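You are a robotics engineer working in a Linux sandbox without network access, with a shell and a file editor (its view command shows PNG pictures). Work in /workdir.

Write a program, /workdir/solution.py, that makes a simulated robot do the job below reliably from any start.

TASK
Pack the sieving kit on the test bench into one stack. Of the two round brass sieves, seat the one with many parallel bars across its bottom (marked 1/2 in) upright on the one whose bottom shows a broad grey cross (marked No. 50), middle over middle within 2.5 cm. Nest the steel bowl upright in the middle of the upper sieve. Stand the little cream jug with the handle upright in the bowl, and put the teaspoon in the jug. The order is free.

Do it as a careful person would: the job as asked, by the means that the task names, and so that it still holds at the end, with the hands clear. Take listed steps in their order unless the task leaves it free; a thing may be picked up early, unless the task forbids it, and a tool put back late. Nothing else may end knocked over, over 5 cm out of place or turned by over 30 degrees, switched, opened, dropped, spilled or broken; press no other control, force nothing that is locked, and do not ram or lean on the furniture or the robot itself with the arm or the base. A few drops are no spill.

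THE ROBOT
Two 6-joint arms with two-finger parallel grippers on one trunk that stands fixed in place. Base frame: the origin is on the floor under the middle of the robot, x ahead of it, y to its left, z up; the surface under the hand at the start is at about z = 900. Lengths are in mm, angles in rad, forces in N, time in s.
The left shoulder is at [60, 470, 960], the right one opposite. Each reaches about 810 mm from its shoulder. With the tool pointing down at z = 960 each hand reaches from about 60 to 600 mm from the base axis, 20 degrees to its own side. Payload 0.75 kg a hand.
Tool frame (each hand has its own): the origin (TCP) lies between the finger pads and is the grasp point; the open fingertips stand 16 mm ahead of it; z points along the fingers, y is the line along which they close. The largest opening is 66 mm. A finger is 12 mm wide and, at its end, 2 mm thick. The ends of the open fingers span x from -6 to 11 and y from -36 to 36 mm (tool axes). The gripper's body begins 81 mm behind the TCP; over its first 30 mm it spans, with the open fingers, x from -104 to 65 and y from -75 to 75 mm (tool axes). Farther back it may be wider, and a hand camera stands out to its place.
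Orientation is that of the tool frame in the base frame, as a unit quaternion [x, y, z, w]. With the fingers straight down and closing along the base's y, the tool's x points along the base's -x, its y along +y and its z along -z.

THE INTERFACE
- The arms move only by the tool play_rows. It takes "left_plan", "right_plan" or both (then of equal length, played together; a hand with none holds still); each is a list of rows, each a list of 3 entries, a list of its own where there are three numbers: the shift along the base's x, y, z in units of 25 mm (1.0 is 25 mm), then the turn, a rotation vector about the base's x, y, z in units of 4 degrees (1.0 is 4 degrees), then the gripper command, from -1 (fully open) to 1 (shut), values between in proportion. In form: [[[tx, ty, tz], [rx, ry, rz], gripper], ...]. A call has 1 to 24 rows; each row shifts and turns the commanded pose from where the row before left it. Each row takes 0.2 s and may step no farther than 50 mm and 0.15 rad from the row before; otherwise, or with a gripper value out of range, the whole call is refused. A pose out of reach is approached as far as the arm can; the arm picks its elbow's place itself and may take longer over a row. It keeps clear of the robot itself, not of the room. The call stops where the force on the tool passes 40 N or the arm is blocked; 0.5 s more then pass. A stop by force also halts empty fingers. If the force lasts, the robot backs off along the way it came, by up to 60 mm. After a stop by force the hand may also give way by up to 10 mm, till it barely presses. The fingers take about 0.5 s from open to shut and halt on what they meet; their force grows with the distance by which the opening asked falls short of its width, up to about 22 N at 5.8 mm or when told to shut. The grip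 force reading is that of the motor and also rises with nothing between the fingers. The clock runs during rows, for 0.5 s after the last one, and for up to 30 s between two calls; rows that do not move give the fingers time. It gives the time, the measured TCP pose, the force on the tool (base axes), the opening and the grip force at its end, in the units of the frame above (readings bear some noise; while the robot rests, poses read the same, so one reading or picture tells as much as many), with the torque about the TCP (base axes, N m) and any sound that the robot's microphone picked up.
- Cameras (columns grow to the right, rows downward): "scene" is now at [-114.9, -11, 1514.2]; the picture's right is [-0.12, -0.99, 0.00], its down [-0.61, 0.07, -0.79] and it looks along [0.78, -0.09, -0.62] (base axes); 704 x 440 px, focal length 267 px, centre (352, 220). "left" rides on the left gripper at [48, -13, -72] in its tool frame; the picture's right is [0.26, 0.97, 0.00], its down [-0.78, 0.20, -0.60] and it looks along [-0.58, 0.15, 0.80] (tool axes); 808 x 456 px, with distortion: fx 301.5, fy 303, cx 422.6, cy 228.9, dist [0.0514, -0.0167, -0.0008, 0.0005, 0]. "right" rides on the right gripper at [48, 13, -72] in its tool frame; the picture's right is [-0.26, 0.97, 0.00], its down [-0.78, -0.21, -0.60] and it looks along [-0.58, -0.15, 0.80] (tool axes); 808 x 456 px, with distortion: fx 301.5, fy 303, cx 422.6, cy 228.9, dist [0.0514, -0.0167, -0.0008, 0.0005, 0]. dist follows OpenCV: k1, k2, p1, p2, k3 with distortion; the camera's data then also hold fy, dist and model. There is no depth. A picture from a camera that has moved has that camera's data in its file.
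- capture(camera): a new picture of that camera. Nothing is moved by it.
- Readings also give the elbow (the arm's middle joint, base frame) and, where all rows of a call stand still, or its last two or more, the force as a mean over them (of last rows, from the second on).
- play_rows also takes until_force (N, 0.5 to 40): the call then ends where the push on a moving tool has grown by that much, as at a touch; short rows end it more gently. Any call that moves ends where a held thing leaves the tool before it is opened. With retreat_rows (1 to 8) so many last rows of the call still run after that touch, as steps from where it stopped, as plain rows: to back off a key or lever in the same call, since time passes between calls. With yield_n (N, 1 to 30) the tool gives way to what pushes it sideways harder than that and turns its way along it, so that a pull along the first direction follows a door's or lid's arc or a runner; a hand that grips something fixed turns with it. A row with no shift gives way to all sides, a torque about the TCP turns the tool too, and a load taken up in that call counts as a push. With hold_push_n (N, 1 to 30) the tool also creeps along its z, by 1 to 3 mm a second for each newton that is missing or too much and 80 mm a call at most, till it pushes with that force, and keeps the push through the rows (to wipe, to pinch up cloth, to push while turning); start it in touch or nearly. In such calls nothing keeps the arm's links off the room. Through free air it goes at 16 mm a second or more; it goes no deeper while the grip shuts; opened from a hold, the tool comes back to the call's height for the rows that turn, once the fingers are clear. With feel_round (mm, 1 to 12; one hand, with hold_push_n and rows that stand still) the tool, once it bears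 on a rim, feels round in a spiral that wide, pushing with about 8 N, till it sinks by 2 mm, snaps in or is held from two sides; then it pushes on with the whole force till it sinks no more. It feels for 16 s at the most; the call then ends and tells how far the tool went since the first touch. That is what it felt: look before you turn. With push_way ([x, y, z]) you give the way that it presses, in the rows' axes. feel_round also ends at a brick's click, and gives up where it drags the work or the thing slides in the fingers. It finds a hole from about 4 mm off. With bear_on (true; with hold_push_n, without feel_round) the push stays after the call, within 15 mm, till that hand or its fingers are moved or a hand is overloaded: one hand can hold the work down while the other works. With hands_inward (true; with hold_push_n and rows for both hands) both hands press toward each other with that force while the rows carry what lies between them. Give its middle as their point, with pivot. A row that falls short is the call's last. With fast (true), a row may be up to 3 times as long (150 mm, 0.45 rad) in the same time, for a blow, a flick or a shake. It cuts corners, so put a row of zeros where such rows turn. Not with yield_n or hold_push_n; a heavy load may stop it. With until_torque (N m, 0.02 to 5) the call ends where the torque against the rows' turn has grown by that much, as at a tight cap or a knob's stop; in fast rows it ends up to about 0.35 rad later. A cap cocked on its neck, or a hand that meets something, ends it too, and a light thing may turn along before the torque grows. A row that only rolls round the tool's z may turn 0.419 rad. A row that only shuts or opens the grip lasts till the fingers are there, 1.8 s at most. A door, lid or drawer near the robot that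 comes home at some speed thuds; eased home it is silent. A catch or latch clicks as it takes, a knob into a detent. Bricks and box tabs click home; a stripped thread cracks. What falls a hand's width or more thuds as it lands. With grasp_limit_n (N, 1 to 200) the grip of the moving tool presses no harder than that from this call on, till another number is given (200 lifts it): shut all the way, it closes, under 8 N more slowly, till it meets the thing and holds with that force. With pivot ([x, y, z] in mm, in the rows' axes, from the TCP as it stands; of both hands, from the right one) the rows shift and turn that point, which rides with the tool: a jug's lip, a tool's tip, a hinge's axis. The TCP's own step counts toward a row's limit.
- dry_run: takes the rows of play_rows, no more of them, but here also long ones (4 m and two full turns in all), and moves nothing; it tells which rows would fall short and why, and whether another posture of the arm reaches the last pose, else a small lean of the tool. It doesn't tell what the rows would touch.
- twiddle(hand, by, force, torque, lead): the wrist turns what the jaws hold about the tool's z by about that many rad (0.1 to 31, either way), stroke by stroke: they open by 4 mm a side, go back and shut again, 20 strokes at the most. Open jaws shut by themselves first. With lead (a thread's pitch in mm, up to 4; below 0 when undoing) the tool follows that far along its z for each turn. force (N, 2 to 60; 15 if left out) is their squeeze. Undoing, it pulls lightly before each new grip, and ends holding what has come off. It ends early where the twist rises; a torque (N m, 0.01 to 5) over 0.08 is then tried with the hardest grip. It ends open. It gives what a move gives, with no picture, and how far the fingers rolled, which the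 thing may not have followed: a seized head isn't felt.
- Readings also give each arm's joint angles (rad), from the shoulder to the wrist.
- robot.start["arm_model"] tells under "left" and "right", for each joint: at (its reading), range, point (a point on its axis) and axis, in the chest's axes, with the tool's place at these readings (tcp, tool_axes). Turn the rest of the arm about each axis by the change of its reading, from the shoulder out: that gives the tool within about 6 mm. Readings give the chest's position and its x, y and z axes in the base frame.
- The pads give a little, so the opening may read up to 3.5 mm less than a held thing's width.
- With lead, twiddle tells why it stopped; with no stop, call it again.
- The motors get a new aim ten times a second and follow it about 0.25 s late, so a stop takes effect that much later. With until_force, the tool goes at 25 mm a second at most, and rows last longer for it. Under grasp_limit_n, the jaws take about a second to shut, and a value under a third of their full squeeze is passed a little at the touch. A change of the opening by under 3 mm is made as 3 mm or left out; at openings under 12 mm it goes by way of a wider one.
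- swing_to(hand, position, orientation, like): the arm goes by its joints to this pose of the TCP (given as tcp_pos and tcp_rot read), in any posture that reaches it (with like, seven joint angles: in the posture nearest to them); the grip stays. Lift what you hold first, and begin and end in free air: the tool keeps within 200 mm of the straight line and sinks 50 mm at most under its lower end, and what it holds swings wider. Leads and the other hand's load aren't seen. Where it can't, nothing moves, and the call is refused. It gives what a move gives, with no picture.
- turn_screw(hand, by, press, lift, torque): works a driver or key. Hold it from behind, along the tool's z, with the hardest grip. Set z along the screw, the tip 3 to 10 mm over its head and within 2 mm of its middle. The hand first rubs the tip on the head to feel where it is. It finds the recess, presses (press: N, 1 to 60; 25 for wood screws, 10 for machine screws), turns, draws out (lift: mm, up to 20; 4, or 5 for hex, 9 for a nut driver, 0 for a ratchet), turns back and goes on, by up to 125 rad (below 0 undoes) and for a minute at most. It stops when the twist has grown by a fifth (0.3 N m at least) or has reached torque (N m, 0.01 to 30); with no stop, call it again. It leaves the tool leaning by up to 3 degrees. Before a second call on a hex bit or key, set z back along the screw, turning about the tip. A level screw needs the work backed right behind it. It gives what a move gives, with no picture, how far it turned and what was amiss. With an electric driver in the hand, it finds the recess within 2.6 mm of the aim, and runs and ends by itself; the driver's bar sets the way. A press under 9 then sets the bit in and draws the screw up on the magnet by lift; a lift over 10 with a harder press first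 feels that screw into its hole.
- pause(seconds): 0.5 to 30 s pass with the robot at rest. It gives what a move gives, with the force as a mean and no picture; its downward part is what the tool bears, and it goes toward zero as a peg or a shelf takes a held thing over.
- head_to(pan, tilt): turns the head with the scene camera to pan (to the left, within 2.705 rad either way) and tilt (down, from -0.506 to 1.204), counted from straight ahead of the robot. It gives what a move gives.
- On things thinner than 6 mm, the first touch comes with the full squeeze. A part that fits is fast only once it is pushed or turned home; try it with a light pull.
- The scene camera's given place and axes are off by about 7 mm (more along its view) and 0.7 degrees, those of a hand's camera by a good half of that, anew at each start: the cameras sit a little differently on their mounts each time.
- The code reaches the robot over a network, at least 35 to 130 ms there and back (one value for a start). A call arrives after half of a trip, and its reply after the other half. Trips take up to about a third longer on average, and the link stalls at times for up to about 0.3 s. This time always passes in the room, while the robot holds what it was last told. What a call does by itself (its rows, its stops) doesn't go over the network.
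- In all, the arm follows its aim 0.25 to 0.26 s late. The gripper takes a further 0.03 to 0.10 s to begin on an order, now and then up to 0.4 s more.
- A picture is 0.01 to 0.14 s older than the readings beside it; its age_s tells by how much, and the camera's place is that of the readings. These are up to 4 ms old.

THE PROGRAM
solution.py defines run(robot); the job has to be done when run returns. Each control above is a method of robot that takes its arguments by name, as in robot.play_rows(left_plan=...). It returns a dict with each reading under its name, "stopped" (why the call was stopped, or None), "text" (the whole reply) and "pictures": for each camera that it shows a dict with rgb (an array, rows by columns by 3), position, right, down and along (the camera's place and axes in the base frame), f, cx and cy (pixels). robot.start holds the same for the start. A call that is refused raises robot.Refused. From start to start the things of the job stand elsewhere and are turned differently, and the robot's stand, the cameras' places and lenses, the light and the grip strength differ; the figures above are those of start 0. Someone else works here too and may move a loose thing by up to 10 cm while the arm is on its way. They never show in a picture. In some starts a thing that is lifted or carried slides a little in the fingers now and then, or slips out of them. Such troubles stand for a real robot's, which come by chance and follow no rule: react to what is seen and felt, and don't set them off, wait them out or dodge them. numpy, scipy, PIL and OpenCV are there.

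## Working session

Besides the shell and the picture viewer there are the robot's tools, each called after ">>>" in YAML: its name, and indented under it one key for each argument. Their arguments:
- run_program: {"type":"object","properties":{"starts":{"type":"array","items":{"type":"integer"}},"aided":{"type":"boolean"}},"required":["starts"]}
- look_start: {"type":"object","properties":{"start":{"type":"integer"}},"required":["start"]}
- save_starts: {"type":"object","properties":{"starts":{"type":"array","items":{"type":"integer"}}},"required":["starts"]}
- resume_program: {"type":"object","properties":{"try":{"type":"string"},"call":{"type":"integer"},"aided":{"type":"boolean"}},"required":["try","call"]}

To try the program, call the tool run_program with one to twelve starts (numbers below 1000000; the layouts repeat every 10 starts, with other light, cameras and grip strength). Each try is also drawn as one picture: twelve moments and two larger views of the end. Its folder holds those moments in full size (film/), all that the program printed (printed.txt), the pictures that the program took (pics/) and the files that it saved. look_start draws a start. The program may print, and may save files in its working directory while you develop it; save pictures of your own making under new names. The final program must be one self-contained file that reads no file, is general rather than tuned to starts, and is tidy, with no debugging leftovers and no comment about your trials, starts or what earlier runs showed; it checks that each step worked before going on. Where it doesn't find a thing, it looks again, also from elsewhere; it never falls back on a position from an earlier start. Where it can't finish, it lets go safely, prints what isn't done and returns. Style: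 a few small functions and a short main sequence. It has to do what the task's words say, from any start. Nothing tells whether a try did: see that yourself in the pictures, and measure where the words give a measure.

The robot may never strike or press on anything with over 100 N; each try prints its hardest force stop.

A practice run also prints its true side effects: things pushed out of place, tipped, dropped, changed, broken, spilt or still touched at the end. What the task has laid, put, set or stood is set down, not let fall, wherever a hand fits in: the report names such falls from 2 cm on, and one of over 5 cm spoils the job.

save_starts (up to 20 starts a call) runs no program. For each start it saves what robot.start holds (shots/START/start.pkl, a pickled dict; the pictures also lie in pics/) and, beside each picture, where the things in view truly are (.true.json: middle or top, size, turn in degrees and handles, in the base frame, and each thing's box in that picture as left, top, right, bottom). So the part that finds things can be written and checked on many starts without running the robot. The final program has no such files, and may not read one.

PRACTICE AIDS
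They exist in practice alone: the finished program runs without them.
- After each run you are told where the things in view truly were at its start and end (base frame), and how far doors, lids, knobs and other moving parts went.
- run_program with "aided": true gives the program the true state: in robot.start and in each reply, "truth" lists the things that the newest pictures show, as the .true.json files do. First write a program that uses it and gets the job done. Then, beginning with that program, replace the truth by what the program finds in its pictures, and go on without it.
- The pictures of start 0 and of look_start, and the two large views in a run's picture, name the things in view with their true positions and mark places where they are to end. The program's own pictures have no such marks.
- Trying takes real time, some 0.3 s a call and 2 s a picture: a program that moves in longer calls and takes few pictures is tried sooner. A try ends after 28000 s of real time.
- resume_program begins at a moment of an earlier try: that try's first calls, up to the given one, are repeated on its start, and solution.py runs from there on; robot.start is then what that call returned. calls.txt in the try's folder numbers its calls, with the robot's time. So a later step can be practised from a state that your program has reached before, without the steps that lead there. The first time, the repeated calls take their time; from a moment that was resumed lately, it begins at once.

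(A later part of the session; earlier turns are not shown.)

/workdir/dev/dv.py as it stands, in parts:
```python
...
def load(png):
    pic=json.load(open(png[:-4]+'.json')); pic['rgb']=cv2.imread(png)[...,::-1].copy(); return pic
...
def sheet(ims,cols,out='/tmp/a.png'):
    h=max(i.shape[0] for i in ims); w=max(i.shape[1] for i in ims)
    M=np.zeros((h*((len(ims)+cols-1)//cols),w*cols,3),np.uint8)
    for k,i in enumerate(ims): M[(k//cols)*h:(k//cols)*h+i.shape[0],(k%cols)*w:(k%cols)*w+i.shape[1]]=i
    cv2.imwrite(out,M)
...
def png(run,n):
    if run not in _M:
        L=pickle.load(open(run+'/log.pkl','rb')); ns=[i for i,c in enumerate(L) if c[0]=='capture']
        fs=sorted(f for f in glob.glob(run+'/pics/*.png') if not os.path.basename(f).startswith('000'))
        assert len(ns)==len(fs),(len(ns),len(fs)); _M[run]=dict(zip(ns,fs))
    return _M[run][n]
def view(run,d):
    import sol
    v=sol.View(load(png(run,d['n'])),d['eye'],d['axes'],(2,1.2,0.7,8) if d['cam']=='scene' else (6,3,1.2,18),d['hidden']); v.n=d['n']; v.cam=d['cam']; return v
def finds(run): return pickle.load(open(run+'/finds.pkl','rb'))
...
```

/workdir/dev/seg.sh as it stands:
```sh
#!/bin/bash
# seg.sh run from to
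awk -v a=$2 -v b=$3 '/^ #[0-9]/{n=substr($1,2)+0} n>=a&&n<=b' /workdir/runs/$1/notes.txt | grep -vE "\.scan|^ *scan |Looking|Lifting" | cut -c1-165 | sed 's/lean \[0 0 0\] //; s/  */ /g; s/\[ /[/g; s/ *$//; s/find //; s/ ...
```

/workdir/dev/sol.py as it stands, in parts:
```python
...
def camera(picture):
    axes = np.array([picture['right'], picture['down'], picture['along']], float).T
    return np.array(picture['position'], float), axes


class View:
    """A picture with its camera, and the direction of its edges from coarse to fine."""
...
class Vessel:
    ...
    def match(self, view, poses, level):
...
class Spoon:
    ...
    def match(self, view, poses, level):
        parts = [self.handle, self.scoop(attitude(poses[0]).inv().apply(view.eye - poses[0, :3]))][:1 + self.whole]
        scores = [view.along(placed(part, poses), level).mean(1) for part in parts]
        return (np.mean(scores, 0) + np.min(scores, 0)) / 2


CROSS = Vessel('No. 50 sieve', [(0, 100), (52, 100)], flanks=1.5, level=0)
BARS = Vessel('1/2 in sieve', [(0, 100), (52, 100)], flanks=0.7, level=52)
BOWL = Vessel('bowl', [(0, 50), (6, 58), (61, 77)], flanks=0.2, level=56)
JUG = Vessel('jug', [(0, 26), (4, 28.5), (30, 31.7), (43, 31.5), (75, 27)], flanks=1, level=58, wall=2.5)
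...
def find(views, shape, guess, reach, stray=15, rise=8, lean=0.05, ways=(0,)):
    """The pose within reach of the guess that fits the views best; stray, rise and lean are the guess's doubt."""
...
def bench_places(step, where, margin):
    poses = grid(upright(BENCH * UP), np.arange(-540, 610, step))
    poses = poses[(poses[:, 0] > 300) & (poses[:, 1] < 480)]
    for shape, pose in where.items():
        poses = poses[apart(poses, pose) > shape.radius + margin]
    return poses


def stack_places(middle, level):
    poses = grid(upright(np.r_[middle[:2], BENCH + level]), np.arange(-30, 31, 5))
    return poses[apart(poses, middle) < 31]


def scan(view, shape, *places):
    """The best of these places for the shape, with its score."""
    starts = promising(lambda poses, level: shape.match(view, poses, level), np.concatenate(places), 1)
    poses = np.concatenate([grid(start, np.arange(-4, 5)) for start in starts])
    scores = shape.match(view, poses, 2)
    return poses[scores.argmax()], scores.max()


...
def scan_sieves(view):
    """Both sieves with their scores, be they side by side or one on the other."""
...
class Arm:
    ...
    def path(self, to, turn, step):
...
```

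```bash
cd /workdir; cat dev/t15.py; cat dev/mock.py | head -60; cat dev/refit.py; cat dev/notes.txt | tail -20; ls runs/018_start4 | head; ls runs/018_start4/pics | head -5; ls shots/0 shots/0/pics
```

```text
"""scan_vessels over saved starts and logged surveys"""
import sys,json,pickle,glob,numpy as np,time
sys.path.insert(0,'/workdir/dev'); import dv,sol,spy
class R: pass
spy.R=R
sc=sol.scan; Q=[]
def scan(*a): r=sc(*a); Q.append(r[1]); return r
sol.scan=scan
def one(tag,pic,T):
    R.truth=T; Q.clear(); t=time.time()
    try: w=sol.scan_vessels(sol.View(pic,*sol.camera(pic),(2,1.2,0.7,8)))
    except sol.Setback as e: print(tag,e,np.round(Q,2)); return
    E=[(p[:3]-spy.truth(s,p)[0]) for s,p in w.items()]; bad=max(np.linalg.norm(e-np.median(E,0)) for e in E)
    print(tag,np.round(Q,2),[int(p[2]) for p in w.values()],'spread %d'%bad,'BAD'*int(bad>16),'%.1fs'%(time.time()-t))
for d in sys.argv[1:]:
    L=pickle.load(open(d+'/log.pkl','rb')); last=None
    for n in range(1,len(L)):
        if L[n-1][0]=='head_to':
            T=L[n][2]['truth']; key=(sum(round(t['centre'][2]) for t in T if t['name'] in('test sieve','weighing bowl','creamer jug')))
            if key!=last: one(d[5:]+' %d'%n,dv.load(dv.png(d,n)),T)
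            last=key
if len(sys.argv)==1:
    for n in range(40):
        T=json.load(open('shots/%d/pics/000_scene.true.json'%n)); T=T['things'] if isinstance(T,dict) else T
        one(n,dv.load('shots/%d/pics/000_scene.png'%n),T)
import sys; sys.path.insert(0,'/workdir/dev')
import sol, pickle, json, numpy as np
from scipy.spatial.transform import Rotation as Rot
class Mock:
    class Refused(Exception): pass
    def __init__(s,n): s.start=pickle.load(open('/workdir/shots/%d/start.pkl'%n,'rb')); s.r={k:v for k,v in s.start.items() if k!='pictures'}; s.calls=0; s.worst=0; s.where=[]
    def head_to(s,**k): return s.r
    def capture(s,camera): return dict(pictures=s.start['pictures'])
    def play_rows(s,**k):
        s.calls+=1; s.r['stopped']=None
        if 'hold_push_n' in k:
            h='left' if 'left_plan' in k else 'right'; s.r[h+'_tcp_pos']=np.array(s.r[h+'_tcp_pos'])-[0,0,14]
        for h in('left','right'):
            assert len(k.get(h+'_plan',[]))<=24
            for t,w,g in k.get(h+'_plan',[]):
                assert np.linalg.norm(t)<=2 and np.radians(np.linalg.norm(w)*4)<=0.15,(t,w)
                s.r[h+'_tcp_pos']=np.array(s.r[h+'_tcp_pos'])+25*np.array(t); R=Rot.from_rotvec(np.radians(w)*4)*Rot.from_quat(s.r[h+'_tcp_rot']); s.r[h+'_tcp_rot']=R.as_quat(); s.r[h+'_finger_gap']=max((1-g)*33,s.width)
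                sh=np.array([60,470 if h=='left' else -470,960]); W=s.r[h+'_tcp_pos']-R.apply([0,0,200])-sh; d=np.linalg.norm(W)
                el=np.arctan2(W[2],np.hypot(*W[:2]))-np.arccos(np.clip((d*d+306**2-301**2)/(2*d*306),-1,1)); fore=np.r_[np.cos(el)*W[:2]/np.hypot(*W[:2]),np.sin(el)]
                pitch=np.degrees(np.arccos(fore@R.apply([0,0,1])))
                if (d>592 or pitch>122) and not any(w[1]==s.calls for w in s.where): s.where.append((h[0],s.calls,tuple(s.r[h+'_tcp_pos'].round().astype(int).tolist()),round(d),round(pitch)))
            if h+'_plan' in k and V: print(s.calls,h,s.r[h+'_tcp_pos'].round(),round(d),round(pitch),np.degrees((R*sol.DOWN.inv()).as_euler('ZXY')).round())
        return s.r
    width=5
V='-v' in sys.argv
sol.find=lambda view,shape,guess,*a,**k: guess.copy()
sol.Arm.calibrate=lambda *a:None
pl=sol.plan
def plan(arm,shape,*a):
    r=pl(arm,shape,*a); print(' ',shape.name,r[0].offset,np.degrees([r[0].tilt,r[1],r[2]]).round(),end=' |'); Mock.width=60 if shape is sol.JUG else 5; return r
sol.plan=plan
def truth_where(n,stage):
    T=json.load(open('/workdir/shots/%d/pics/000_scene.true.json'%n)); T=T['things'] if isinstance(T,dict) else T
    return T
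L={0:[(447,255),(450,13),(445,-297),(412,-200,0),(410,-115,0)],1:[(427,249),(430,30),(400,-377),(381,-224,3),(410,-115,0)],2:[(480,210),(442,-18),(438,-396),(394,-242,98),(460,-165,0)],3:[(451,265),(401,28),(445,-297),(412,-200,0),(427,-114,-2)],4:[(530,260),(496,23),(545,-297),(512,-200,0),(469,-138,180)],5:[(427,200),(423,-19),(388,-403),(412,-250,0),(445,-174,171)],6:[(430,210),(421,-28),(399,-454),(412,-250,0),(438,-176,1)],7:[(455,266),(484,40),(452,-395),(465,-216,4),(460,-115,0)],8:[(422,214),(395,-25),(389,-426),(412,-250,0),(410,-165,0)],9:[(515,219),(492,-19),(458,-425),(462,-250,0),(460,-165,0)]}
st=sol.stack
def stack(arm,watcher,where,shape,base):
    st(arm,watcher,where,shape,base); W[shape]=np.r_[W[sol.CROSS][:2],900+shape.level,0,0,0]
sol.stack=stack
sol.spoon_stands=lambda *a: True
for n in [int(a) for a in sys.argv[1:] if a[0]!='-']:
    l=L[n%10]; P=lambda p: np.array([p[0],p[1],900,0,0,np.radians(p[2]) if len(p)>2 else 0.])
    W={sol.CROSS:P(l[1]),sol.BARS:P(l[0]),sol.BOWL:P(l[2]),sol.JUG:P(l[3])}; W[sol.JUG][:3]-=13.5*sol.heading(W[sol.JUG][5])
    sol.scan_vessels=lambda *a: dict(W); sol.scan_spoon=lambda *a:[P(l[4])]
    m=Mock(n); Mock.width=5; print(n,end='')
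    try: sol.run(m)
    except sol.Setback as e: print('SETBACK',e,end='')
    print(m.calls,'\n    ',m.where)
"""re-run the logged finds of some runs with the present sol.py"""
import sys,numpy as np
sys.path.insert(0,'/workdir/dev'); import dv,sol
sh={s.name:s for s in(sol.CROSS,sol.BARS,sol.BOWL,sol.JUG,sol.SPOON)}
key=sys.argv[1]
for d in sys.argv[2:]:
    for f in dv.finds(d):
        if f['kind']!='find' or key not in f['shape']: continue
        V=[dv.view(d,v) for v in f['views']]; s=sh[f['shape']]; s.least=-1
        if s is sol.SPOON and f['k'].get('rise')==0.5: s=sol.HANDLE
        p=sol.find(V,s,f['guess'],**f['k']); t=f['truth'][0]
        print(d[5:8],[v.cam[0]+str(v.n) for v in V],'err',(p[:3]-t).round(),np.degrees(p[3:5]).round(),'q',[round(float(s.match(v,p[None],2)[0]),2) for v in V],'was',(f['pose'][:3]-t).round(),np.degrees(f['pose'][3:5]).round(),round(f['q'],2))
calls.txt
film
film.png
finds.pkl
log.pkl
notes.txt
pics
printed.txt
solution.py
v004s.jpg
000_left.json
000_left.png
000_right.json
000_right.png
000_scene.json
shots/0:
pics
start.pkl

shots/0/pics:
000_left.json
000_left.png
000_left.true.json
000_right.json
000_right.png
000_right.true.json
000_scene.json
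000_scene.png
000_scene.true.jsoncat: dev/notes.txt: No such file or directory
```

```bash
cd /workdir; dev/seg.sh 018_start7 80 135
```

```text
 #80 l PUSH 3.3s [0 0 0] at [390 38 979] F [16 -23 10] gap 3.2
 [s81, r82] No. 50 sieve q0.49 [502 57 900] d[-1 0 0] ERR [18 17 0] true [484 40 900] tilt 0 yaw 89.0
 [s81, r82] 1/2 in sieve q0.30 [502 55 952] d[0 -2 2] lean [-2 -1 -31] ERR [20 15 0] true [482 40 952] tilt 0 yaw 154.0
== let_go [left]
 #83 l d [0 0 0] at [390 38 979] F [9 -10 4] gap 25.2
 #84 l d [0 0 30] at [389 38 1018] F [-16 25 -10] gap 25.2
 #85 l d [0 0 36] at [390 36 1051] F [1 -2 4] gap 25.2
== survey []
 #86 l d [0 0 39] at [388 39 1051] F [-5 10 -2] gap 25.2
 #87 l d [-138 431 109] at [253 469 1165] F [7 -2 6] gap 65.7
 #88 r d [-76 -312 35] at [252 -468 1160] F [2 2 -8] gap 65.7
== stack [right, left, bowl, 1/2 in sieve]
 #91 l d [44 -222 -35] at [293 253 1129] F [-4 5 -4] gap 65.7
 [s92] 1/2 in sieve q0.59 [501 56 952] d[1 0 0] ERR [19 16 0] true [482 40 952] tilt 0 yaw 154.0
 [l93] 1/2 in sieve q0.70 [481 33 948] d[-20 -23 -4] ERR [-1 -7 -4] true [482 40 952] tilt 0 yaw 154.0
 shift [21. 23. 6.] skew [-3.5 3. 0. ]
 plan ((0, 74, 53), array([42., 70., 90.]))
 #94 r d [173 -76 -42] at [420 -544 1119] F [-10 8 -6] gap 65.7
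 #95 r d [5 0 -49] at [425 -546 1074] F [1 -2 6] gap 65.7
 [s96] bowl q0.55 [479 -395 900] d[0 0 0] ERR [27 0 1] true [452 -395 900] tilt 0 yaw 92.0
 [r97] bowl q0.67 [483 -403 915] d[4 -8 15] lean [1 -4 0] ERR [31 -8 15] true [452 -395 900] tilt 0 yaw 92.0
 shift [6. 10. -9.] skew [-5.2 -1.9 0.1]
 #98 r d [-67 111 -42] at [361 -437 1028] F [8 -5 2] gap 65.7
 [r99] bowl q0.49 [470 -398 901] d[-9 -3 1] lean [1 0 0] ERR [18 -3 2] true [452 -395 900] tilt 0 yaw 92.0
 shift [16. 16. -9.] skew [-6.4 -1.8 0.1]
 #100 r d [13 27 -33] at [372 -409 1000] F [0 -2 6] gap 35.6
 #101 r d [2 -2 -6] at [373 -408 992] F [-7 4 -1] gap 35.6
 #102 r d [11 11 -14] at [384 -399 979] F [-4 -1 2] gap 35.6
 #103 r d [10 13 -17] at [394 -386 964] F [1 -3 5] gap 35.6
 #104 r d [0 0 0] at [394 -386 962] F [0 -1 3] gap 4.3
 #105 r d [0 0 160] at [398 -386 1109] F [2 0 -9] gap 4.3
 #106 r d [11 353 -2] at [408 -34 1110] F [-12 -13 -8] gap 4.3
 #107 r d [2 74 0] at [411 40 1108] F [-12 -15 -10] gap 4.3
 [s108, l109] 1/2 in sieve q0.57 [500 57 952] d[-1 1 0] ERR [18 17 0] true [482 40 952] tilt 0 yaw 154.0
!! SETBACK (the bowl is not to be seen,)
 [s108, l109] bowl q0.12 [490 37 1052] d[-12 -18 4] lean [0 -2 20] ERR [7 -18 -11] true [483 55 1062] tilt 10 yaw 110.0
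 #110 r d [0 0 12] at [412 40 1119] F [-13 -16 -10] gap 4.3
 #111 l d [-19 -24 -5] at [275 227 1128] F [1 1 8] gap 65.7
 [s112] 1/2 in sieve q0.55 [499 57 952] d[-2 0 0] ERR [17 17 0] true [482 40 952] tilt 0 yaw 154.0
 [l113] 1/2 in sieve q0.67 [505 53 954] d[7 -4 2] ERR [23 13 2] true [482 40 952] tilt 0 yaw 154.0
 shift [16. 25. 6.] skew [-3. 3.4 0. ]
 #114 r d [-3 0 2] at [409 43 1122] F [2 3 4] gap 4.3
 [s115, l116] 1/2 in sieve q0.62 [498 57 952] d[0 0 0] ERR [16 17 0] true [482 40 952] tilt 0 yaw 154.0
!! SETBACK (the bowl is not to be seen,)
 [s115, l116] bowl q0.15 [491 68 1042] d[-7 8 -18] lean [2 3 20] ERR [12 9 -33] true [479 59 1076] tilt 9 yaw 110.0
 #117 r d [0 0 0] at [408 43 1121] F [3 3 3] gap 4.3
 #118 l d [4 -2 -3] at [278 223 1125] F [-1 -2 8] gap 65.7
 [s119] 1/2 in sieve q0.55 [498 57 952] d[0 0 0] ERR [16 17 0] true [482 40 952] tilt 0 yaw 154.0
 [l120] 1/2 in sieve q0.68 [498 57 952] d[0 1 0] ERR [16 17 0] true [482 40 952] tilt 0 yaw 154.0
 shift [16. 26. 6.] skew [-3.3 3.5 0. ]
 #121 r d [1 -2 0] at [409 41 1119] F [-1 -1 -2] gap 4.3
 [s122, l123] 1/2 in sieve q0.62 [498 57 952] d[0 0 0] ERR [16 17 0] true [482 40 952] tilt 0 yaw 154.0
!! SETBACK (the bowl is not to be seen,)
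 [s122, l123] bowl q0.15 [484 66 1044] d[-15 9 -13] lean [3 4 20] ERR [4 9 -29] true [480 57 1072] tilt 9 yaw 110.0
 #124 r d [0 0 3] at [409 41 1120] F [-12 -12 -10] gap 4.3
 #125 l d [0 0 0] at [279 223 1123] F [-4 2 -2] gap 65.7
 [s126] 1/2 in sieve q0.54 [498 57 952] d[0 0 0] ERR [16 17 0] true [482 40 952] tilt 0 yaw 154.0
 [l127] 1/2 in sieve q0.67 [497 57 952] d[-1 0 0] ERR [15 17 0] true [482 40 952] tilt 0 yaw 154.0
 shift [17. 25. 6.] skew [-3.3 3.6 0. ]
 #128 r d [0 0 0] at [409 41 1120] F [-9 -12 -10] gap 4.3
 [s129, l130] 1/2 in sieve q0.61 [498 57 952] d[0 0 0] ERR [16 17 0] true [482 40 952] tilt 0 yaw 154.0
!! SETBACK (the bowl is not to be seen,)
 [s129, l130] bowl q0.15 [484 65 1044] d[-14 8 -14] lean [2 2 20] ERR [4 9 -30] true [480 56 1074] tilt 9 yaw 110.0
 #131 r d [0 0 2] at [409 40 1120] F [-10 -11 -10] gap 4.3
 #132 r d [-15 -426 2] at [396 -388 1131] F [9 0 1] gap 4.3
 #133 r d [-2 2 -129] at [390 -387 1011] F [0 -2 5] gap 4.3
 #134 r d [4 1 -34] at [393 -385 977] F [0 -2 5] gap 4.3
!! SETBACK (the 1/2 in sieve would not take the thing,)
== survey []
 #135 l d [-29 247 38] at [250 469 1158] F [-5 -1 -11] gap 65.7
```

```bash
cd /workdir; dev/seg.sh 018_start4 0 75
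```

```text
== survey []
 #1 l d [-50 0 2] at [255 470 1160] F [8 -1 8] gap 66.0
 #2 r d [-58 -295 -2] at [254 -471 1163] F [11 1 8] gap 66.0
 scan_spoon [(468, -127, 180), (370, -274, 265), (366, 447, 265)]
== put_spoon [right, left]
 #5 l d [43 -238 -29] at [291 236 1128] F [-6 7 -8] gap 66.0
 [s6] No. 50 sieve q0.75 [496 34 900] d[1 0 0] ERR [0 11 0] true [496 23 900] tilt 0 yaw -87.0
 [l7] No. 50 sieve q0.70 [492 18 897] d[-3 -16 -3] lean [-1 1 0] ERR [-4 -5 -3] true [496 23 900] tilt 0 yaw -87.0
 shift [0. 12. 4.] skew [1. -0.8 0. ]
 #8 l d [54 -204 -2] at [348 29 1124] F [-11 16 -12] gap 66.0
 [s9] jug q0.75 [501 -189 900] d[0 0 0] lean [0 0 315] ERR [3 11 1] true [498 -200 900] tilt 0 yaw 0.0
 [l10] jug q0.64 [502 -195 897] d[1 -6 -3] ERR [4 5 -2] true [498 -200 900] tilt 0 yaw 0.0
 shift [-1. 18. 7.] skew [1. -0.8 0. ]
 #11 r d [207 221 -107] at [451 -254 1053] F [-14 -6 -4] gap 66.0
 #12 r d [8 3 -48] at [462 -250 1012] F [3 0 8] gap 66.0
 [s13] jug q0.74 [502 -189 900] d[0 0 0] lean [0 0 315] ERR [3 11 1] true [498 -200 900] tilt 0 yaw 0.0
 [r14] jug q0.67 [497 -203 907] d[-5 -14 7] lean [2 1 0] ERR [-2 -3 7] true [498 -200 900] tilt 0 yaw 0.0
 shift [3. 18. -6.] skew [-2. -1.1 0. ]
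 #15 r d [-88 105 64] at [373 -146 1070] F [-11 -14 -8] gap 66.0
 #16 r d [1 1 -43] at [374 -142 1031] F [1 4 7] gap 66.0
 [r17] teaspoon q0.40 [466 -124 898] d[-2 3 -2] lean [0 0 179] ERR [-3 14 -2] true [469 -138 907] tilt 0 yaw 180.0
 #18 r d [129 -1 -23] at [501 -144 1002] F [-21 -16 -9] gap 27.9
 #19 r d [2 1 -44] at [505 -141 964] F [4 3 7] gap 27.9
 #20 r d [-2 -2 -6] at [503 -143 952] F [9 9 6] gap 27.9
 #21 r d [0 0 7] at [502 -143 951] F [-12 -8 -5] gap 27.9
 #22 r d [1 1 7] at [502 -144 951] F [1 2 -2] gap 27.9
 [r23] teaspoon q0.75 [465 -122 900] d[-1 3 0] lean [0 0 180] ERR [-4 16 0] true [469 -138 907] tilt 0 yaw 180.0
 #24 r d [1 4 -6] at [507 -141 951] F [16 10 5] gap 24.1
 #25 r d [-3 1 -6] at [503 -139 947] F [14 9 4] gap 24.1
 #26 r d [0 0 -12] at [502 -139 940] F [10 8 5] gap 24.1
 #27 r PUSH 3.4s [0 0 0] at [503 -138 923] F [-1 -1 6] gap 24.1
 #28 r d [0 -2 1] at [501 -140 923] F [-18 -14 -1] gap 23.8
 #29 r d [0 0 0] at [501 -141 920] F [-11 -8 0] gap 0.0
!! SETBACK (the fingers missed the teaspoon,)
== survey []
 #30 l d [-98 443 36] at [252 470 1165] F [8 0 7] gap 66.0
== let_go [right]
 #31 r d [0 0 0] at [501 -141 920] F [-11 -7 0] gap 21.8
 #32 r d [0 0 30] at [500 -142 940] F [-15 -12 -6] gap 22.1
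 #33 r d [1 1 54] at [503 -140 995] F [-16 -13 -9] gap 22.1
 #34 r d [0 0 95] at [505 -140 1070] F [-9 -7 -3] gap 22.1
 #35 r d [-255 -330 90] at [254 -468 1166] F [10 1 9] gap 66.0
 scan_spoon [(366, -316, 90), (408, 310, 275), (370, -235, 265)]
== put_spoon [right, left]
 #38 l d [47 -239 -35] at [294 234 1129] F [-7 7 -7] gap 66.0
 [s39] No. 50 sieve q0.74 [497 33 900] d[1 -1 0] ERR [1 10 0] true [496 23 900] tilt 0 yaw -87.0
 [l40] No. 50 sieve q0.71 [495 24 897] d[-2 -10 -3] ERR [-1 1 -3] true [496 23 900] tilt 0 yaw -87.0
 shift [2. 11. 2.] skew [0.7 -0.9 0. ]
 #41 l d [50 -205 -1] at [347 29 1125] F [-11 16 -12] gap 66.0
 [s42] jug q0.78 [501 -193 900] d[0 0 0] lean [0 0 15] ERR [4 10 0] true [497 -203 900] tilt 0 yaw 1.0
 [l43] jug q0.65 [500 -199 898] d[0 -6 -2] ERR [4 4 -2] true [497 -203 900] tilt 0 yaw 1.0
 shift [2. 17. 4.] skew [0.8 -0.9 0. ]
 #44 r d [207 215 -110] at [450 -258 1052] F [-13 -4 -5] gap 66.0
 #45 r d [7 3 -47] at [462 -253 1013] F [2 0 8] gap 66.0
 [s46] jug q0.78 [500 -193 900] d[0 0 0] lean [0 0 15] ERR [4 10 0] true [497 -203 900] tilt 0 yaw 1.0
 [r47] jug q0.67 [496 -210 906] d[-5 -17 6] ERR [0 -7 7] true [497 -203 900] tilt 0 yaw 1.0
 shift [4. 17. -6.] skew [-2.4 -1.4 -0. ]
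 #48 r d [-99 -61 93] at [368 -311 1095] F [15 6 8] gap 66.0
 #49 r d [-5 -2 -39] at [362 -313 1057] F [16 7 6] gap 66.0
 [r50] teaspoon q0.32 [325 -337 898] d[-41 -21 -2] lean [0 0 87] ERR [-202 -227 -2] true [527 -110 907] tilt 18 yaw 178.0
 #51 r d [-43 -80 -48] at [319 -393 1014] F [14 3 4] gap 27.9
 #52 r d [0 -1 -55] at [317 -397 965] F [1 0 8] gap 27.9
 #53 r d [2 3 -7] at [317 -395 955] F [-8 -3 -4] gap 27.9
 [r54] teaspoon q0.39 [318 -334 900] d[-7 2 0] lean [0 0 87] ERR [-209 -224 0] true [527 -110 907] tilt 18 yaw 178.0
 #55 r d [-5 2 -10] at [313 -391 947] F [4 1 7] gap 23.8
 #56 r d [-1 -3 -11] at [312 -393 936] F [1 1 8] gap 23.8
 #57 r PUSH 3.3s [0 0 0] at [312 -394 910] F [2 0 8] gap 23.8
 #58 r d [0 0 1] at [311 -394 910] F [-2 -1 4] gap 23.8
 #59 r d [0 0 0] at [311 -394 910] F [-2 -1 4] gap 0.0
!! SETBACK (the fingers missed the teaspoon,)
== survey []
 #60 l d [-97 443 35] at [252 467 1164] F [7 -1 5] gap 66.0
== let_go [right]
 #61 r d [0 0 0] at [311 -393 909] F [-6 -1 1] gap 22.1
 #62 r d [0 0 30] at [307 -394 929] F [0 1 -11] gap 22.1
 #63 r d [3 0 55] at [313 -393 983] F [2 0 -11] gap 22.1
 #64 r d [0 0 107] at [317 -392 1091] F [-1 -1 -10] gap 22.1
 #65 r d [-67 -78 69] at [253 -471 1163] F [1 1 -9] gap 66.0
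 scan_spoon [(524, -99, 180), (359, 475, 100), (363, 216, 265)]
== put_spoon [right, left]
 #68 l d [46 -237 -34] at [292 235 1128] F [-7 7 -7] gap 66.0
 [s69] No. 50 sieve q0.74 [494 33 900] d[0 0 0] ERR [-2 10 0] true [496 23 900] tilt 0 yaw -87.0
 [l70] No. 50 sieve q0.71 [496 21 898] d[2 -12 -2] ERR [0 -2 -2] true [496 23 900] tilt 0 yaw -87.0
 shift [-1. 11. 4.] skew [1.1 -0.7 -0. ]
 #71 l d [52 -205 -2] at [346 28 1124] F [-10 16 -11] gap 66.0
 [s72] jug q0.74 [497 -193 900] d[0 0 0] lean [0 0 15] ERR [0 10 0] true [497 -203 900] tilt 0 yaw 1.0
 [l73] jug q0.65 [498 -199 897] d[1 -6 -3] ERR [1 4 -3] true [497 -203 900] tilt 0 yaw 1.0
 shift [-2. 16. 7.] skew [1.2 -0.8 -0. ]
 #74 r d [202 217 -111] at [446 -257 1054] F [-12 -6 -5] gap 66.0
 #75 r d [8 2 -49] at [458 -252 1012] F [2 0 7] gap 66.0
 [s76] jug q0.74 [497 -193 900] d[0 0 0] lean [0 0 15] ERR [1 10 0] true [497 -203 900] tilt 0 yaw 1.0
 [r77] jug q0.67 [495 -213 907] d[-2 -20 7] lean [0 1 0] ERR [-2 -9 8] true [497 -203 900] tilt 0 yaw 1.0
 shift [1. 19. -8.] skew [-2.1 -2. -0. ]
```

```bash
cd /workdir; cat dev/tap.py; cat > dev/t16.py <<'E'
"""spoon pinches over runs"""
import sys,pickle,numpy as np,glob
from scipy.spatial.transform import Rotation as Rot
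DOWN=Rot.from_quat([0,1,0,0])
for d in sorted(glob.glob('/workdir/runs/01[3-9]*')+glob.glob('/workdir/runs/0[2-9]*')) if len(sys.argv)==1 else sys.argv[1:]:
    try: L=pickle.load(open(d+'/log.pkl','rb'))
    except Exception: continue
    for n,c in enumerate(L):
        if c[0]=='play_rows' and 'hold_push_n' in c[1]:
            h='left' if 'left_plan' in c[1] else 'right'
            if not 18<L[n-1][2][h+'_finger_gap']<30: continue
            P=lambda k:np.array(L[k][2][h+'_tcp_pos']); E=lambda k:np.degrees((Rot.from_quat(L[k][2][h+'_tcp_rot'])*DOWN.inv()).as_euler('ZXY')).round()
            T=[t for k in range(n) for t in (L[k][2].get('truth') or []) if 'spoon' in t['name']][-1:]
            m=min(n+3,len(L)-1); g=[round(L[k][2][h+'_finger_gap'],1) for k in range(n+1,m+1)]
            print(d[-10:],n,P(n).round(),'z',[round(float(P(k)[2])) for k in range(n-1,m)],'dxy',(P(n)-P(n-1))[:2].round(),(P(n+2)-P(n))[:2].round(),E(n),'gap',g,T and (T[0]['centre'],T[0]['tilt'],T[0]['yaw']))
E
python3 dev/t16.py
```

```text
import numpy as np
import pickle as _pickle
class Tap:
    def __init__(s,robot,verbose=True):
        s._r=robot; s.start=robot.start; s.Refused=robot.Refused; s.log=[('start',{},{k:v for k,v in robot.start.items() if k!='pictures'})]; s.verbose=verbose; s.truth=robot.start.get('truth'); s.n=0; s.cam='start'; s.t=0
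    def __getattr__(s,k):
        def call(**kw):
            r=getattr(s._r,k)(**kw); s.n+=1
            s.log.append((k,kw,{a:b for a,b in r.items() if a!='pictures'}))
            if k=='capture':
                s.cam=kw['camera']
                if r.get('truth'): s.truth=r['truth']
            if k=='play_rows' and s.verbose:
                for h in('left','right'):
                    if h+'_plan' in kw:
                        P=kw[h+'_plan']; d=np.sum([p[0] for p in P],0)*25
                        extra=[l for l in r['text'].split('\n') if not any(l.startswith(q) for q in('time','left','right','chest','head','stop'))]
                        print(' #%d'%s.n,h[0],'PUSH %.1fs'%(r['time']-s.t) if 'hold_push_n' in kw else 'd',np.round(d).astype(int),'at',np.round(r[h+'_tcp_pos']).astype(int),'F',np.round(r[h+'_contact_force']).astype(int),'gap',r[h+'_finger_gap'],(r['stopped'] or '').split('): ')[-1][:60],extra or '')
            s.t=r.get('time',s.t)
            return r
        return call
    def save(s): _pickle.dump(s.log,open('log.pkl','wb'))
014_start0 19 [ 360. -116.  923.] z [931, 923, 923] dxy [ 0. -0.] [-0. -3.] [179.  -1.  10.] gap [24.1, 0.0] ([410.0, -115.0, 907.0], 0, 0.0)
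015_start0 19 [ 363. -117.  917.] z [930, 917, 917, 917] dxy [0. 1.] [-1.  1.] [179.  -0.  11.] gap [23.5, 7.5, 7.5] ([410.0, -115.0, 907.0], 0, 0.0)Traceback (most recent call last):
  File "/workdir/dev/t16.py", line 11, in <module>
    if not 18<L[n-1][2][h+'_finger_gap']<30: continue
              ~~~~~~~~~^^^^^^^^^^^^^^^^^
KeyError: 'left_finger_gap'
```

```bash
cd /workdir; sed -i "s/if not 18<L\[n-1\]\[2\]\[h+'_finger_gap'\]<30/if not 18<L[n-1][2].get(h+'_finger_gap',0)<30/" dev/t16.py; sed -i "s/round(L\[k\]\[2\]\[h+'_finger_gap'\],1)/round(L[k][2].get(h+'_finger_gap',-1),1)/" dev/t16.py; python3 dev/t16.py 2>&1 | sed 's/  */ /g; s/\[ /[/g; s/\.\]/]/g; s/\. / /g; s/\.0//g'
```

```text
014_start0 19 [360 -116 923] z [931, 923, 923] dxy [0 -0] [-0 -3] [179 -1 10] gap [24.1, 0] ([410, -115, 907], 0, 0)
015_start0 19 [363 -117 917] z [930, 917, 917, 917] dxy [0 1] [-1 1] [179 -0 11] gap [23.5, 7.5, 7.5] ([410, -115, 907], 0, 0)
016_start0 19 [362 -116 917] z [931, 917, 917, 917] dxy [0 0] [0 -1] [178 -0 10] gap [24.8, 7.8, 7.8] ([410, -115, 907], 0, 0)
016_start1 18 [363 -119 915] z [932, 915, 915, 915] dxy [-0 0] [0 -3] [-176 -1 11] gap [23.5, 7.4, 7.4] ([410, -115, 907], 0, 0)
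016_start3 18 [393 -112 916] z [932, 916, 916, 916] dxy [-0 1] [-1 -2] [-179 -1 11] gap [23.3, 6.7, 6.7] ([427, -114, 907], 0, -2)
017_start2 18 [412 -169 917] z [931, 917, 917, 916] dxy [0 1] [-0 -3] [176 -0 11] gap [23.5, 8.3, 8.3] ([460, -165, 907], 0, 0)
017_start7 21 [403 -115 915] z [935, 915, 915, 915] dxy [-0 1] [-2 -1] [173 -2 11] gap [24.4, 1.7, 1.7] ([460, -115, 907], 0, 0)
017_start7 49 [408 -111 915] z [933, 915, 915, 917] dxy [-0 -0] [0 1] [179 -2 12] gap [24.2, 0, 0] ([461, -101, 907], 18, 9)
017_start7 99 [408 -113 915] z [936, 915, 915, 919] dxy [0 0] [-1 1] [-165 -1 15] gap [24.1, 2.2, 0] ([462, -99, 907], 18, 17)
017_start9 18 [413 -167 916] z [930, 916, 916, 916] dxy [-0 1] [1 -2] [-177 -0 12] gap [24.2, 7.4, 7.4] ([460, -165, 907], 0, 0)
018_start4 27 [503 -138 923] z [940, 923, 923, 920] dxy [1 2] [-2 -3] [0 3 -11] gap [23.8, 0, 0] ([527, -110, 907], 18, 178)
018_start4 57 [312 -394 910] z [936, 910, 910, 910] dxy [-0 -1] [-0 0] [-93 -1 10] gap [23.8, 0, 0] ([527, -110, 907], 18, 178)
018_start4 92 [548 -120 918] z [958, 918, 924, 925] dxy [-1 -1] [11 6] [-3 2 -8] gap [23.8, 0, 0] ([527, -110, 907], 18, 178)
018_start4 127 [561 -113 918] z [938, 918, 918, 921] dxy [0 0] [-0 0] [-1 2 -11] gap [24.1, 7.1, 7.1] ([527, -111, 907], 5, 178)
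018_start5 23 [480 -178 917] z [933, 917, 917, 917] dxy [-0 -0] [2 0] [-11 2 -9] gap [24.4, 7.1, 7.1] ([445, -174, 907], 0, 171)
018_start6 37 [401 -172 917] z [937, 917, 917, 917] dxy [0 0] [0 -0] [177 -2 11] gap [23.8, 6.7, 6.7] ([438, -176, 907], 0, 1)
018_start7 25 [425 -121 917] z [939, 917, 917, 916] dxy [-0 -0] [-0 -1] [172 -5 5] gap [23.9, 6.7, 6.7] ([460, -115, 907], 0, 0)
018_start8 25 [378 -169 915] z [932, 915, 915, 915] dxy [-0 0] [0 -3] [-176 2 13] gap [23.4, 6.8, 6.8] ([410, -165, 907], 0, 0)
```

```bash
cd /workdir; cat > /tmp/q.py <<'E'
import pickle,sys
d,a,b,key=sys.argv[1:5]
L=pickle.load(open('/workdir/runs/'+d+'/log.pkl','rb')); last=None
for n in range(int(a),min(int(b),len(L))):
    T=[(t['name'][:4],t['centre'],t['tilt'],t['yaw']) for t in (L[n][2].get('truth') or []) if any(k in t['name'] for k in key.split(','))]
    if T!=last: print(n,L[n][0],round(L[n][2].get('time',0),1),T)
    last=T
E
python3 /tmp/q.py 018_start4 0 135 spoon,jug | sed 's/\.0//g'; python3 /tmp/q.py 017_start7 0 105 spoon | sed 's/\.0//g'
```

```text
0 start 0 [('crea', [512, -200, 937], 0, 0), ('teas', [469, -138, 907], 0, 180)]
21 play_rows 27 [('crea', [512, -201, 937], 0, 0), ('teas', [469, -138, 907], 0, 180)]
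25 play_rows 29.9 [('crea', [512, -201, 937], 0, 0), ('teas', [514, -117, 907], 11, 178)]
26 play_rows 30.6 [('crea', [512, -201, 937], 0, 0), ('teas', [527, -110, 907], 18, 178)]
27 play_rows 34 [('crea', [512, -201, 938], 1, 0), ('teas', [527, -110, 907], 18, 178)]
28 play_rows 34.7 [('crea', [510, -203, 937], 0, 0), ('teas', [527, -110, 907], 18, 178)]
32 play_rows 41.7 [('crea', [510, -203, 937], 0, 1), ('teas', [527, -110, 907], 18, 178)]
94 play_rows 126.8 [('crea', [510, -203, 937], 0, 1), ('teas', [526, -111, 907], 0, 178)]
95 play_rows 129.7 [('crea', [510, -203, 937], 0, 1), ('teas', [527, -111, 907], 2, 178)]
96 play_rows 131.3 [('crea', [510, -203, 937], 0, 1), ('teas', [527, -111, 907], 5, 178)]
100 play_rows 136.7 [('crea', [446, -249, 937], 0, -2), ('teas', [527, -111, 907], 5, 178)]
129 play_rows 171 [('crea', [446, -249, 937], 0, -2), ('teas', [526, -110, 909], 4, 179)]
130 play_rows 172 [('crea', [446, -249, 937], 0, -2), ('teas', [526, -111, 924], 4, 179)]
131 play_rows 172.7 [('crea', [446, -249, 937], 0, -2), ('teas', [524, -112, 922], 4, 179)]
132 play_rows 173.5 [('crea', [446, -249, 937], 0, -2), ('teas', [522, -113, 923], 5, 179)]
133 play_rows 174.2 [('crea', [446, -249, 937], 0, -2), ('teas', [521, -115, 929], 5, 179)]
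134 play_rows 178.3 [('crea', [446, -249, 937], 0, -2), ('teas', [437, -236, 1112], 77, -128)]
0 start 0 [('teas', [460, -115, 907], 0, 0)]
23 play_rows 34.2 [('teas', [462, -113, 910], 90, 3)]
25 play_rows 38.4 [('teas', [461, -101, 907], 18, 8)]
26 play_rows 39.6 [('teas', [461, -101, 907], 18, 9)]
51 play_rows 78.5 [('teas', [461, -94, 907], 0, 14)]
53 play_rows 82.8 [('teas', [462, -98, 907], 7, 17)]
54 play_rows 83.9 [('teas', [462, -99, 907], 18, 17)]
101 play_rows 165.1 [('teas', [461, -94, 908], 43, 19)]
102 play_rows 168.7 [('teas', [461, -94, 907], 2, 17)]
103 play_rows 170.1 [('teas', [463, -99, 907], 18, 20)]
```

```bash
cd /workdir; cat > /tmp/v.py <<'E'
import sys; sys.path.insert(0,'/workdir/dev')
import dv,cv2,numpy as np
r='/workdir/runs/018_start4'
ims=[]
for n in (37,67):
    p=dv.load(dv.png(r,n)); ims.append(cv2.resize(p['rgb'][130:290,250:520,::-1],None,fx=2.8,fy=2.8,interpolation=cv2.INTER_CUBIC))
for n in (40,50):
    p=dv.load(dv.png(r,n)); ims.append(p['rgb'][::-1,::-1,::-1][:,26:782].copy())
dv.sheet(ims,2)
E
python3 /tmp/v.py
```

```text
(no output)
```

View /tmp/a.png

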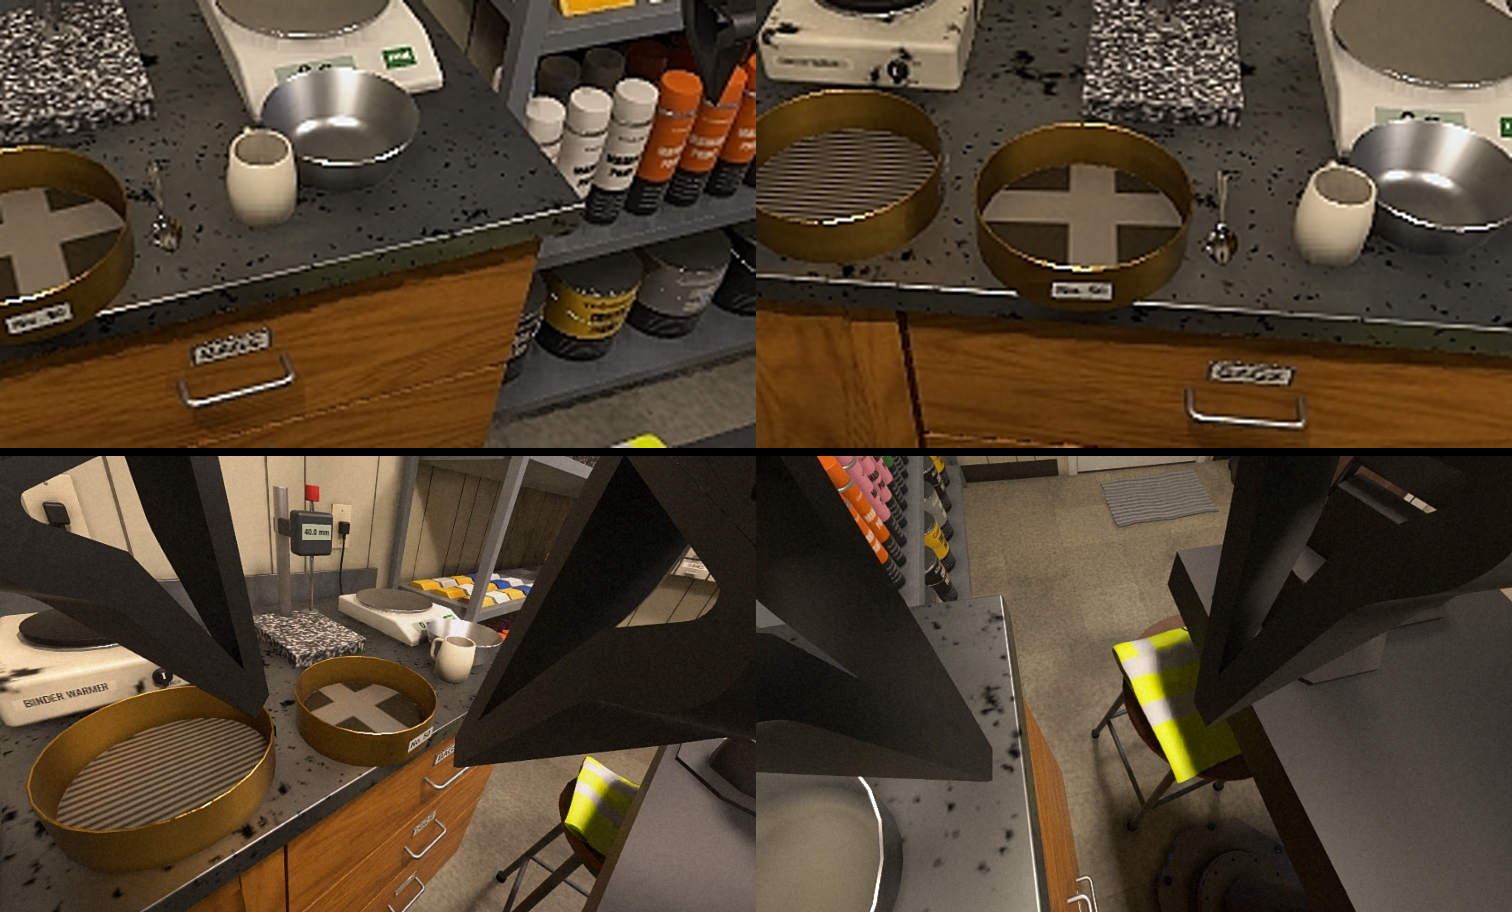

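```bash
cd /workdir; cat > dev/t17.py <<'E'
"""jug/bowl scores on the stack and on the bench, over logged surveys with two sieves stacked"""
import sys,pickle,glob,numpy as np
sys.path.insert(0,'/workdir/dev'); import dv,sol
from sol import *
for d in sys.argv[1:]:
    try: L=pickle.load(open(d+'/log.pkl','rb'))
    except Exception: continue
    last=None
    for n in range(1,len(L)):
        if L[n-1][0]=='head_to' and L[n][0]=='capture':
            T=L[n][2]['truth']; z={k:[t['centre'][2] for t in T if k in t['name']] for k in('weighing bowl','jug')}
            if not z['weighing bowl'] or z['weighing bowl'][0]<960: continue
            key=(z['jug'] and round(z['jug'][0]),L[n-1][1]['pan'])
            if key==last: continue
            last=key; pic=dv.load(dv.png(d,n)); v=View(pic,*camera(pic),(2,1.2,0.7,8))
            w={s:f[0] for s,f in zip((CROSS,BARS),scan_sieves(v))}; out=[]
            for s in(JUG,BOWL):
                a=scan(v,s,stack_places(w[BARS],s.level)); b=scan(v,s,bench_places(5,w,s.radius-25))
                out.append('%s stack %.2f %s bench %.2f %s'%(s.name,a[1],(a[0]-w[BARS])[:2].round().astype(int),b[1],b[0][:2].round().astype(int)))
            print(d[5:],n,'IN ' if z['jug'] and z['jug'][0]>960 else 'out',w[BARS][:2].astype(int),*out)
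E
python3 dev/t17.py runs/01[5-8]*
```

```text
015_start0 124 out [412  46] jug stack 0.18 [34 -3] bench 0.82 [ 409 -198] bowl stack 0.51 [ 6 -1] bench 0.38 [ 540 -292]
016_start1 113 out [428  39] jug stack 0.22 [34 -3] bench 0.72 [ 372 -218] bowl stack 0.70 [ 3 -2] bench 0.35 [ 341 -252]
016_start1 133 out [430  38] jug stack 0.18 [34 -3] bench 0.69 [ 372 -218] bowl stack 0.67 [ 4 -1] bench 0.33 [ 542 -286]
016_start1 172 IN  [428  39] jug stack 0.54 [-12   9] bench 0.43 [542  46] bowl stack 0.65 [ 3 -1] bench 0.33 [ 536 -286]
016_start3 131 out [470   2] jug stack 0.18 [-33  -8] bench 0.75 [ 418 -205] bowl stack 0.58 [13 -4] bench 0.35 [ 546 -301]
016_start3 165 IN  [470   2] jug stack 0.61 [17  0] bench 0.41 [604  -2] bowl stack 0.57 [13 -5] bench 0.35 [ 546 -301]
017_start2 113 out [464  -6] jug stack 0.24 [34 -2] bench 0.65 [ 419 -256] bowl stack 0.54 [ 1 -1] bench 0.40 [ 600 -337]
017_start2 133 out [466  -9] jug stack 0.22 [34 -1] bench 0.65 [ 424 -258] bowl stack 0.50 [3 0] bench 0.39 [ 605 -339]
017_start2 167 IN  [463  -6] jug stack 0.55 [ 2 -7] bench 0.44 [584 -16] bowl stack 0.49 [ 3 -1] bench 0.40 [ 601 -337]
017_start8 164 out [379 -19] jug stack 0.30 [34 -1] bench 0.78 [ 380 -253] bowl stack 0.76 [-1  3] bench 0.31 [ 371 -298]
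017_start8 235 out [407 -15] jug stack 0.14 [-30  -4] bench 0.75 [ 381 -248] bowl stack 0.65 [9 1] bench 0.32 [409 409]
017_start8 282 IN  [405 -20] jug stack 0.59 [3 1] bench 0.51 [520 -19] bowl stack 0.66 [8 0] bench 0.28 [ 512 -345]
017_start9 111 out [493 -13] jug stack 0.25 [34 -3] bench 0.75 [ 456 -239] bowl stack 0.76 [ 3 -1] bench 0.33 [ 442 -284]
017_start9 174 IN  [493 -13] jug stack 0.56 [-5 -2] bench 0.53 [609 -11] bowl stack 0.72 [-2  3] bench 0.33 [ 580 -318]
018_start4 228 out [490  31] jug stack 0.25 [34  2] bench 0.69 [ 434 -238] bowl stack 0.75 [3 3] bench 0.33 [ 514 -525]
018_start4 261 IN  [490  31] jug stack 0.49 [-1  2] bench 0.51 [609  42] bowl stack 0.71 [3 4] bench 0.33 [ 516 -526]
018_start4 275 IN  [528  31] jug stack 0.49 [11 -2] bench 0.32 [ 538 -505] bowl stack 0.60 [13 -1] bench 0.34 [522 458]
018_start4 311 IN  [501  38] jug stack 0.45 [10 -6] bench 0.34 [ 540 -503] bowl stack 0.63 [12  1] bench 0.32 [ 514 -525]
018_start5 119 out [413 -11] jug stack 0.28 [34  1] bench 0.74 [ 398 -240] bowl stack 0.71 [1 2] bench 0.30 [ 381 -283]
018_start5 152 IN  [413 -10] jug stack 0.54 [-6 -1] bench 0.45 [526  -9] bowl stack 0.67 [1 1] bench 0.28 [ 516 -320]
018_start6 134 out [414 -28] jug stack 0.21 [34  1] bench 0.70 [ 495 -240] bowl stack 0.73 [2 1] bench 0.32 [410 406]
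018_start6 167 IN  [415 -28] jug stack 0.64 [0 1] bench 0.47 [531 -27] bowl stack 0.64 [2 1] bench 0.31 [ 537 -343]
018_start7 232 out [492  54] jug stack 0.11 [19 29] bench 0.75 [ 477 -211] bowl stack 0.41 [10  2] bench 0.40 [ 609 -290]
018_start7 265 IN  [492  54] jug stack 0.52 [1 0] bench 0.37 [ 471 -522] bowl stack 0.40 [12  3] bench 0.39 [ 609 -290]
018_start8 122 out [371 -26] jug stack 0.23 [34 -3] bench 0.73 [ 372 -252] bowl stack 0.72 [ 1 -1] bench 0.33 [ 381 -207]
018_start8 156 IN  [371 -26] jug stack 0.63 [-2  1] bench 0.42 [481 -27] bowl stack 0.68 [ 1 -2] bench 0.29 [ 507 -332]
```

```bash
cd /workdir; cat > dev/t18.py <<'E'
"""held-vessel finds again, with other doubts"""
import sys,numpy as np,time
sys.path.insert(0,'/workdir/dev'); import dv,sol
sh={s.name:s for s in(sol.CROSS,sol.BARS,sol.BOWL,sol.JUG,sol.SPOON)}
key=sys.argv[1]; K=eval('dict(%s)'%sys.argv[2])
for d in sys.argv[3:]:
    try: F=dv.finds(d)
    except Exception: continue
    prev=None
    for i,f in enumerate(F):
        if f['kind']!='find' or key not in f['shape'] or len(f['views'])<2 or f['k']['reach']>100: continue
        b=F[i-1]; off=b['pose'][:3]-b['truth'][0]
        if f['truth'][0][2]-b['truth'][0][2]<int(K.get('above',70)): continue
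        V=[dv.view(d,v) for v in f['views']]; s=sh[f['shape']]; s.least=-1; t0=time.time()
        p=sol.find(V,s,f['guess'],**dict(f['k'],**{k:v for k,v in K.items() if k!='above'})); t=f['truth'][0]+off
        print(d[5:8]+d[-1],V[0].n,'guess',(f['guess'][:3]-t).round().astype(int),'tilt',f['truth'][1]['tilt'],'err',(p[:3]-t).round().astype(int),np.degrees(p[3:5]).round().astype(int),'q',[round(float(s.match(v,p[None],2)[0]),2) for v in V],'was',(f['pose'][:3]-t).round().astype(int),np.degrees(f['pose'][3:5]).round().astype(int),round(f['q'],2))
E
python3 dev/t18.py bowl "lean=0.1,stray=15,rise=10" runs/01[6-8]* | sed 's/  */ /g; s/\[ /[/g'
```

```text
0161 97 guess [3 -15 0] tilt 5 err [-13 -15 -12] [12 7] q [0.22, 0.57] was [1 2 3] [4 1] 0.32
0163 114 guess [-8 4 -9] tilt 4 err [24 -15 -6] [6 5] q [0.2, 0.52] was [0 4 2] [3 2] 0.29
0172 97 guess [-16 -22 2] tilt 2 err [-38 -17 -6] [6 7] q [0.1, 0.58] was [2 2 1] [1 1] 0.28
0177 236 guess [-15 -38 2] tilt 8 err [-18 -35 -3] [0 -2] q [0.2, 0.08] was [-18 -35 -4] [0 -1] 0.17
0177 243 guess [-16 -37 2] tilt 8 err [-40 -36 -19] [7 11] q [0.2, 0.31] was [-18 -35 1] [-2 -3] 0.18
0177 250 guess [-16 -38 2] tilt 8 err [-38 -37 -18] [8 12] q [0.2, 0.28] was [-11 -35 0] [-2 -1] 0.16
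0177 257 guess [-16 -37 3] tilt 7 err [-23 -10 -3] [5 -9] q [0.24, 0.13] was [-16 -35 2] [-3 -1] 0.16
0177 288 guess [-15 -34 -1] tilt 6 err [-15 -29 -5] [-1 1] q [0.11, 0.08] was [-6 -17 4] [-4 -4] 0.15
0177 295 guess [-15 -32 -1] tilt 6 err [-44 -30 -18] [9 10] q [0.22, 0.3] was [-14 -25 -2] [-1 0] 0.15
0177 302 guess [-16 -32 0] tilt 5 err [-43 -31 -17] [8 10] q [0.2, 0.3] was [-18 -29 -1] [0 -2] 0.13
0177 309 guess [-16 -32 0] tilt 5 err [-21 -26 0] [1 -3] q [0.15, 0.07] was [-15 -24 -1] [-1 0] 0.14
0178 148 guess [21 3 4] tilt 6 err [4 1 2] [4 4] q [0.16, 0.46] was [4 1 2] [3 3] 0.33
0179 95 guess [5 -1 1] tilt 2 err [-7 -2 2] [1 1] q [0.34, 0.37] was [-6 -2 2] [1 1] 0.34
0184 212 guess [-2 0 -8] tilt 7 err [6 -2 1] [-1 -7] q [0.15, 0.45] was [4 -1 2] [-2 -7] 0.28
0185 103 guess [5 9 9] tilt 1 err [-7 -8 3] [-3 0] q [0.31, 0.4] was [-5 -7 2] [-1 0] 0.32
0186 118 guess [2 6 1] tilt 1 err [1 0 1] [0 -1] q [0.36, 0.49] was [1 0 1] [0 -1] 0.42
0187 108 guess [1 -17 -15] tilt 10 err [-19 -13 -28] [16 2] q [0.26, 0.49] was [-11 -35 -11] [0 -2] 0.12
0187 115 guess [3 -16 -15] tilt 9 err [-23 -19 -24] [14 1] q [0.2, 0.51] was [-4 -8 -33] [2 3] 0.15
0187 122 guess [2 -17 -15] tilt 9 err [-19 -21 -24] [14 2] q [0.16, 0.52] was [-13 -8 -29] [3 4] 0.15
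0187 129 guess [2 -16 -16] tilt 9 err [-22 -32 -25] [12 3] q [0.17, 0.49] was [-12 -8 -30] [2 2] 0.15
0187 162 guess [7 -17 -16] tilt 12 err [15 6 6] [3 -14] q [0.29, 0.34] was [-18 -33 -13] [1 -2] 0.14
0187 169 guess [7 -16 -16] tilt 11 err [-15 -16 -27] [15 0] q [0.23, 0.53] was [2 -5 -36] [2 1] 0.15
0187 176 guess [7 -16 -16] tilt 11 err [-13 -18 -24] [15 -1] q [0.2, 0.53] was [-6 -6 -31] [2 2] 0.17
0187 183 guess [7 -16 -15] tilt 11 err [-17 -19 -25] [14 0] q [0.24, 0.5] was [1 -7 -36] [1 0] 0.17
0187 216 guess [4 -14 -12] tilt 9 err [12 7 4] [6 -10] q [0.43, 0.35] was [24 6 1] [1 -6] 0.27
0188 106 guess [-11 5 1] tilt 4 err [-27 -22 -8] [8 12] q [0.25, 0.54] was [3 7 3] [2 3] 0.27
```

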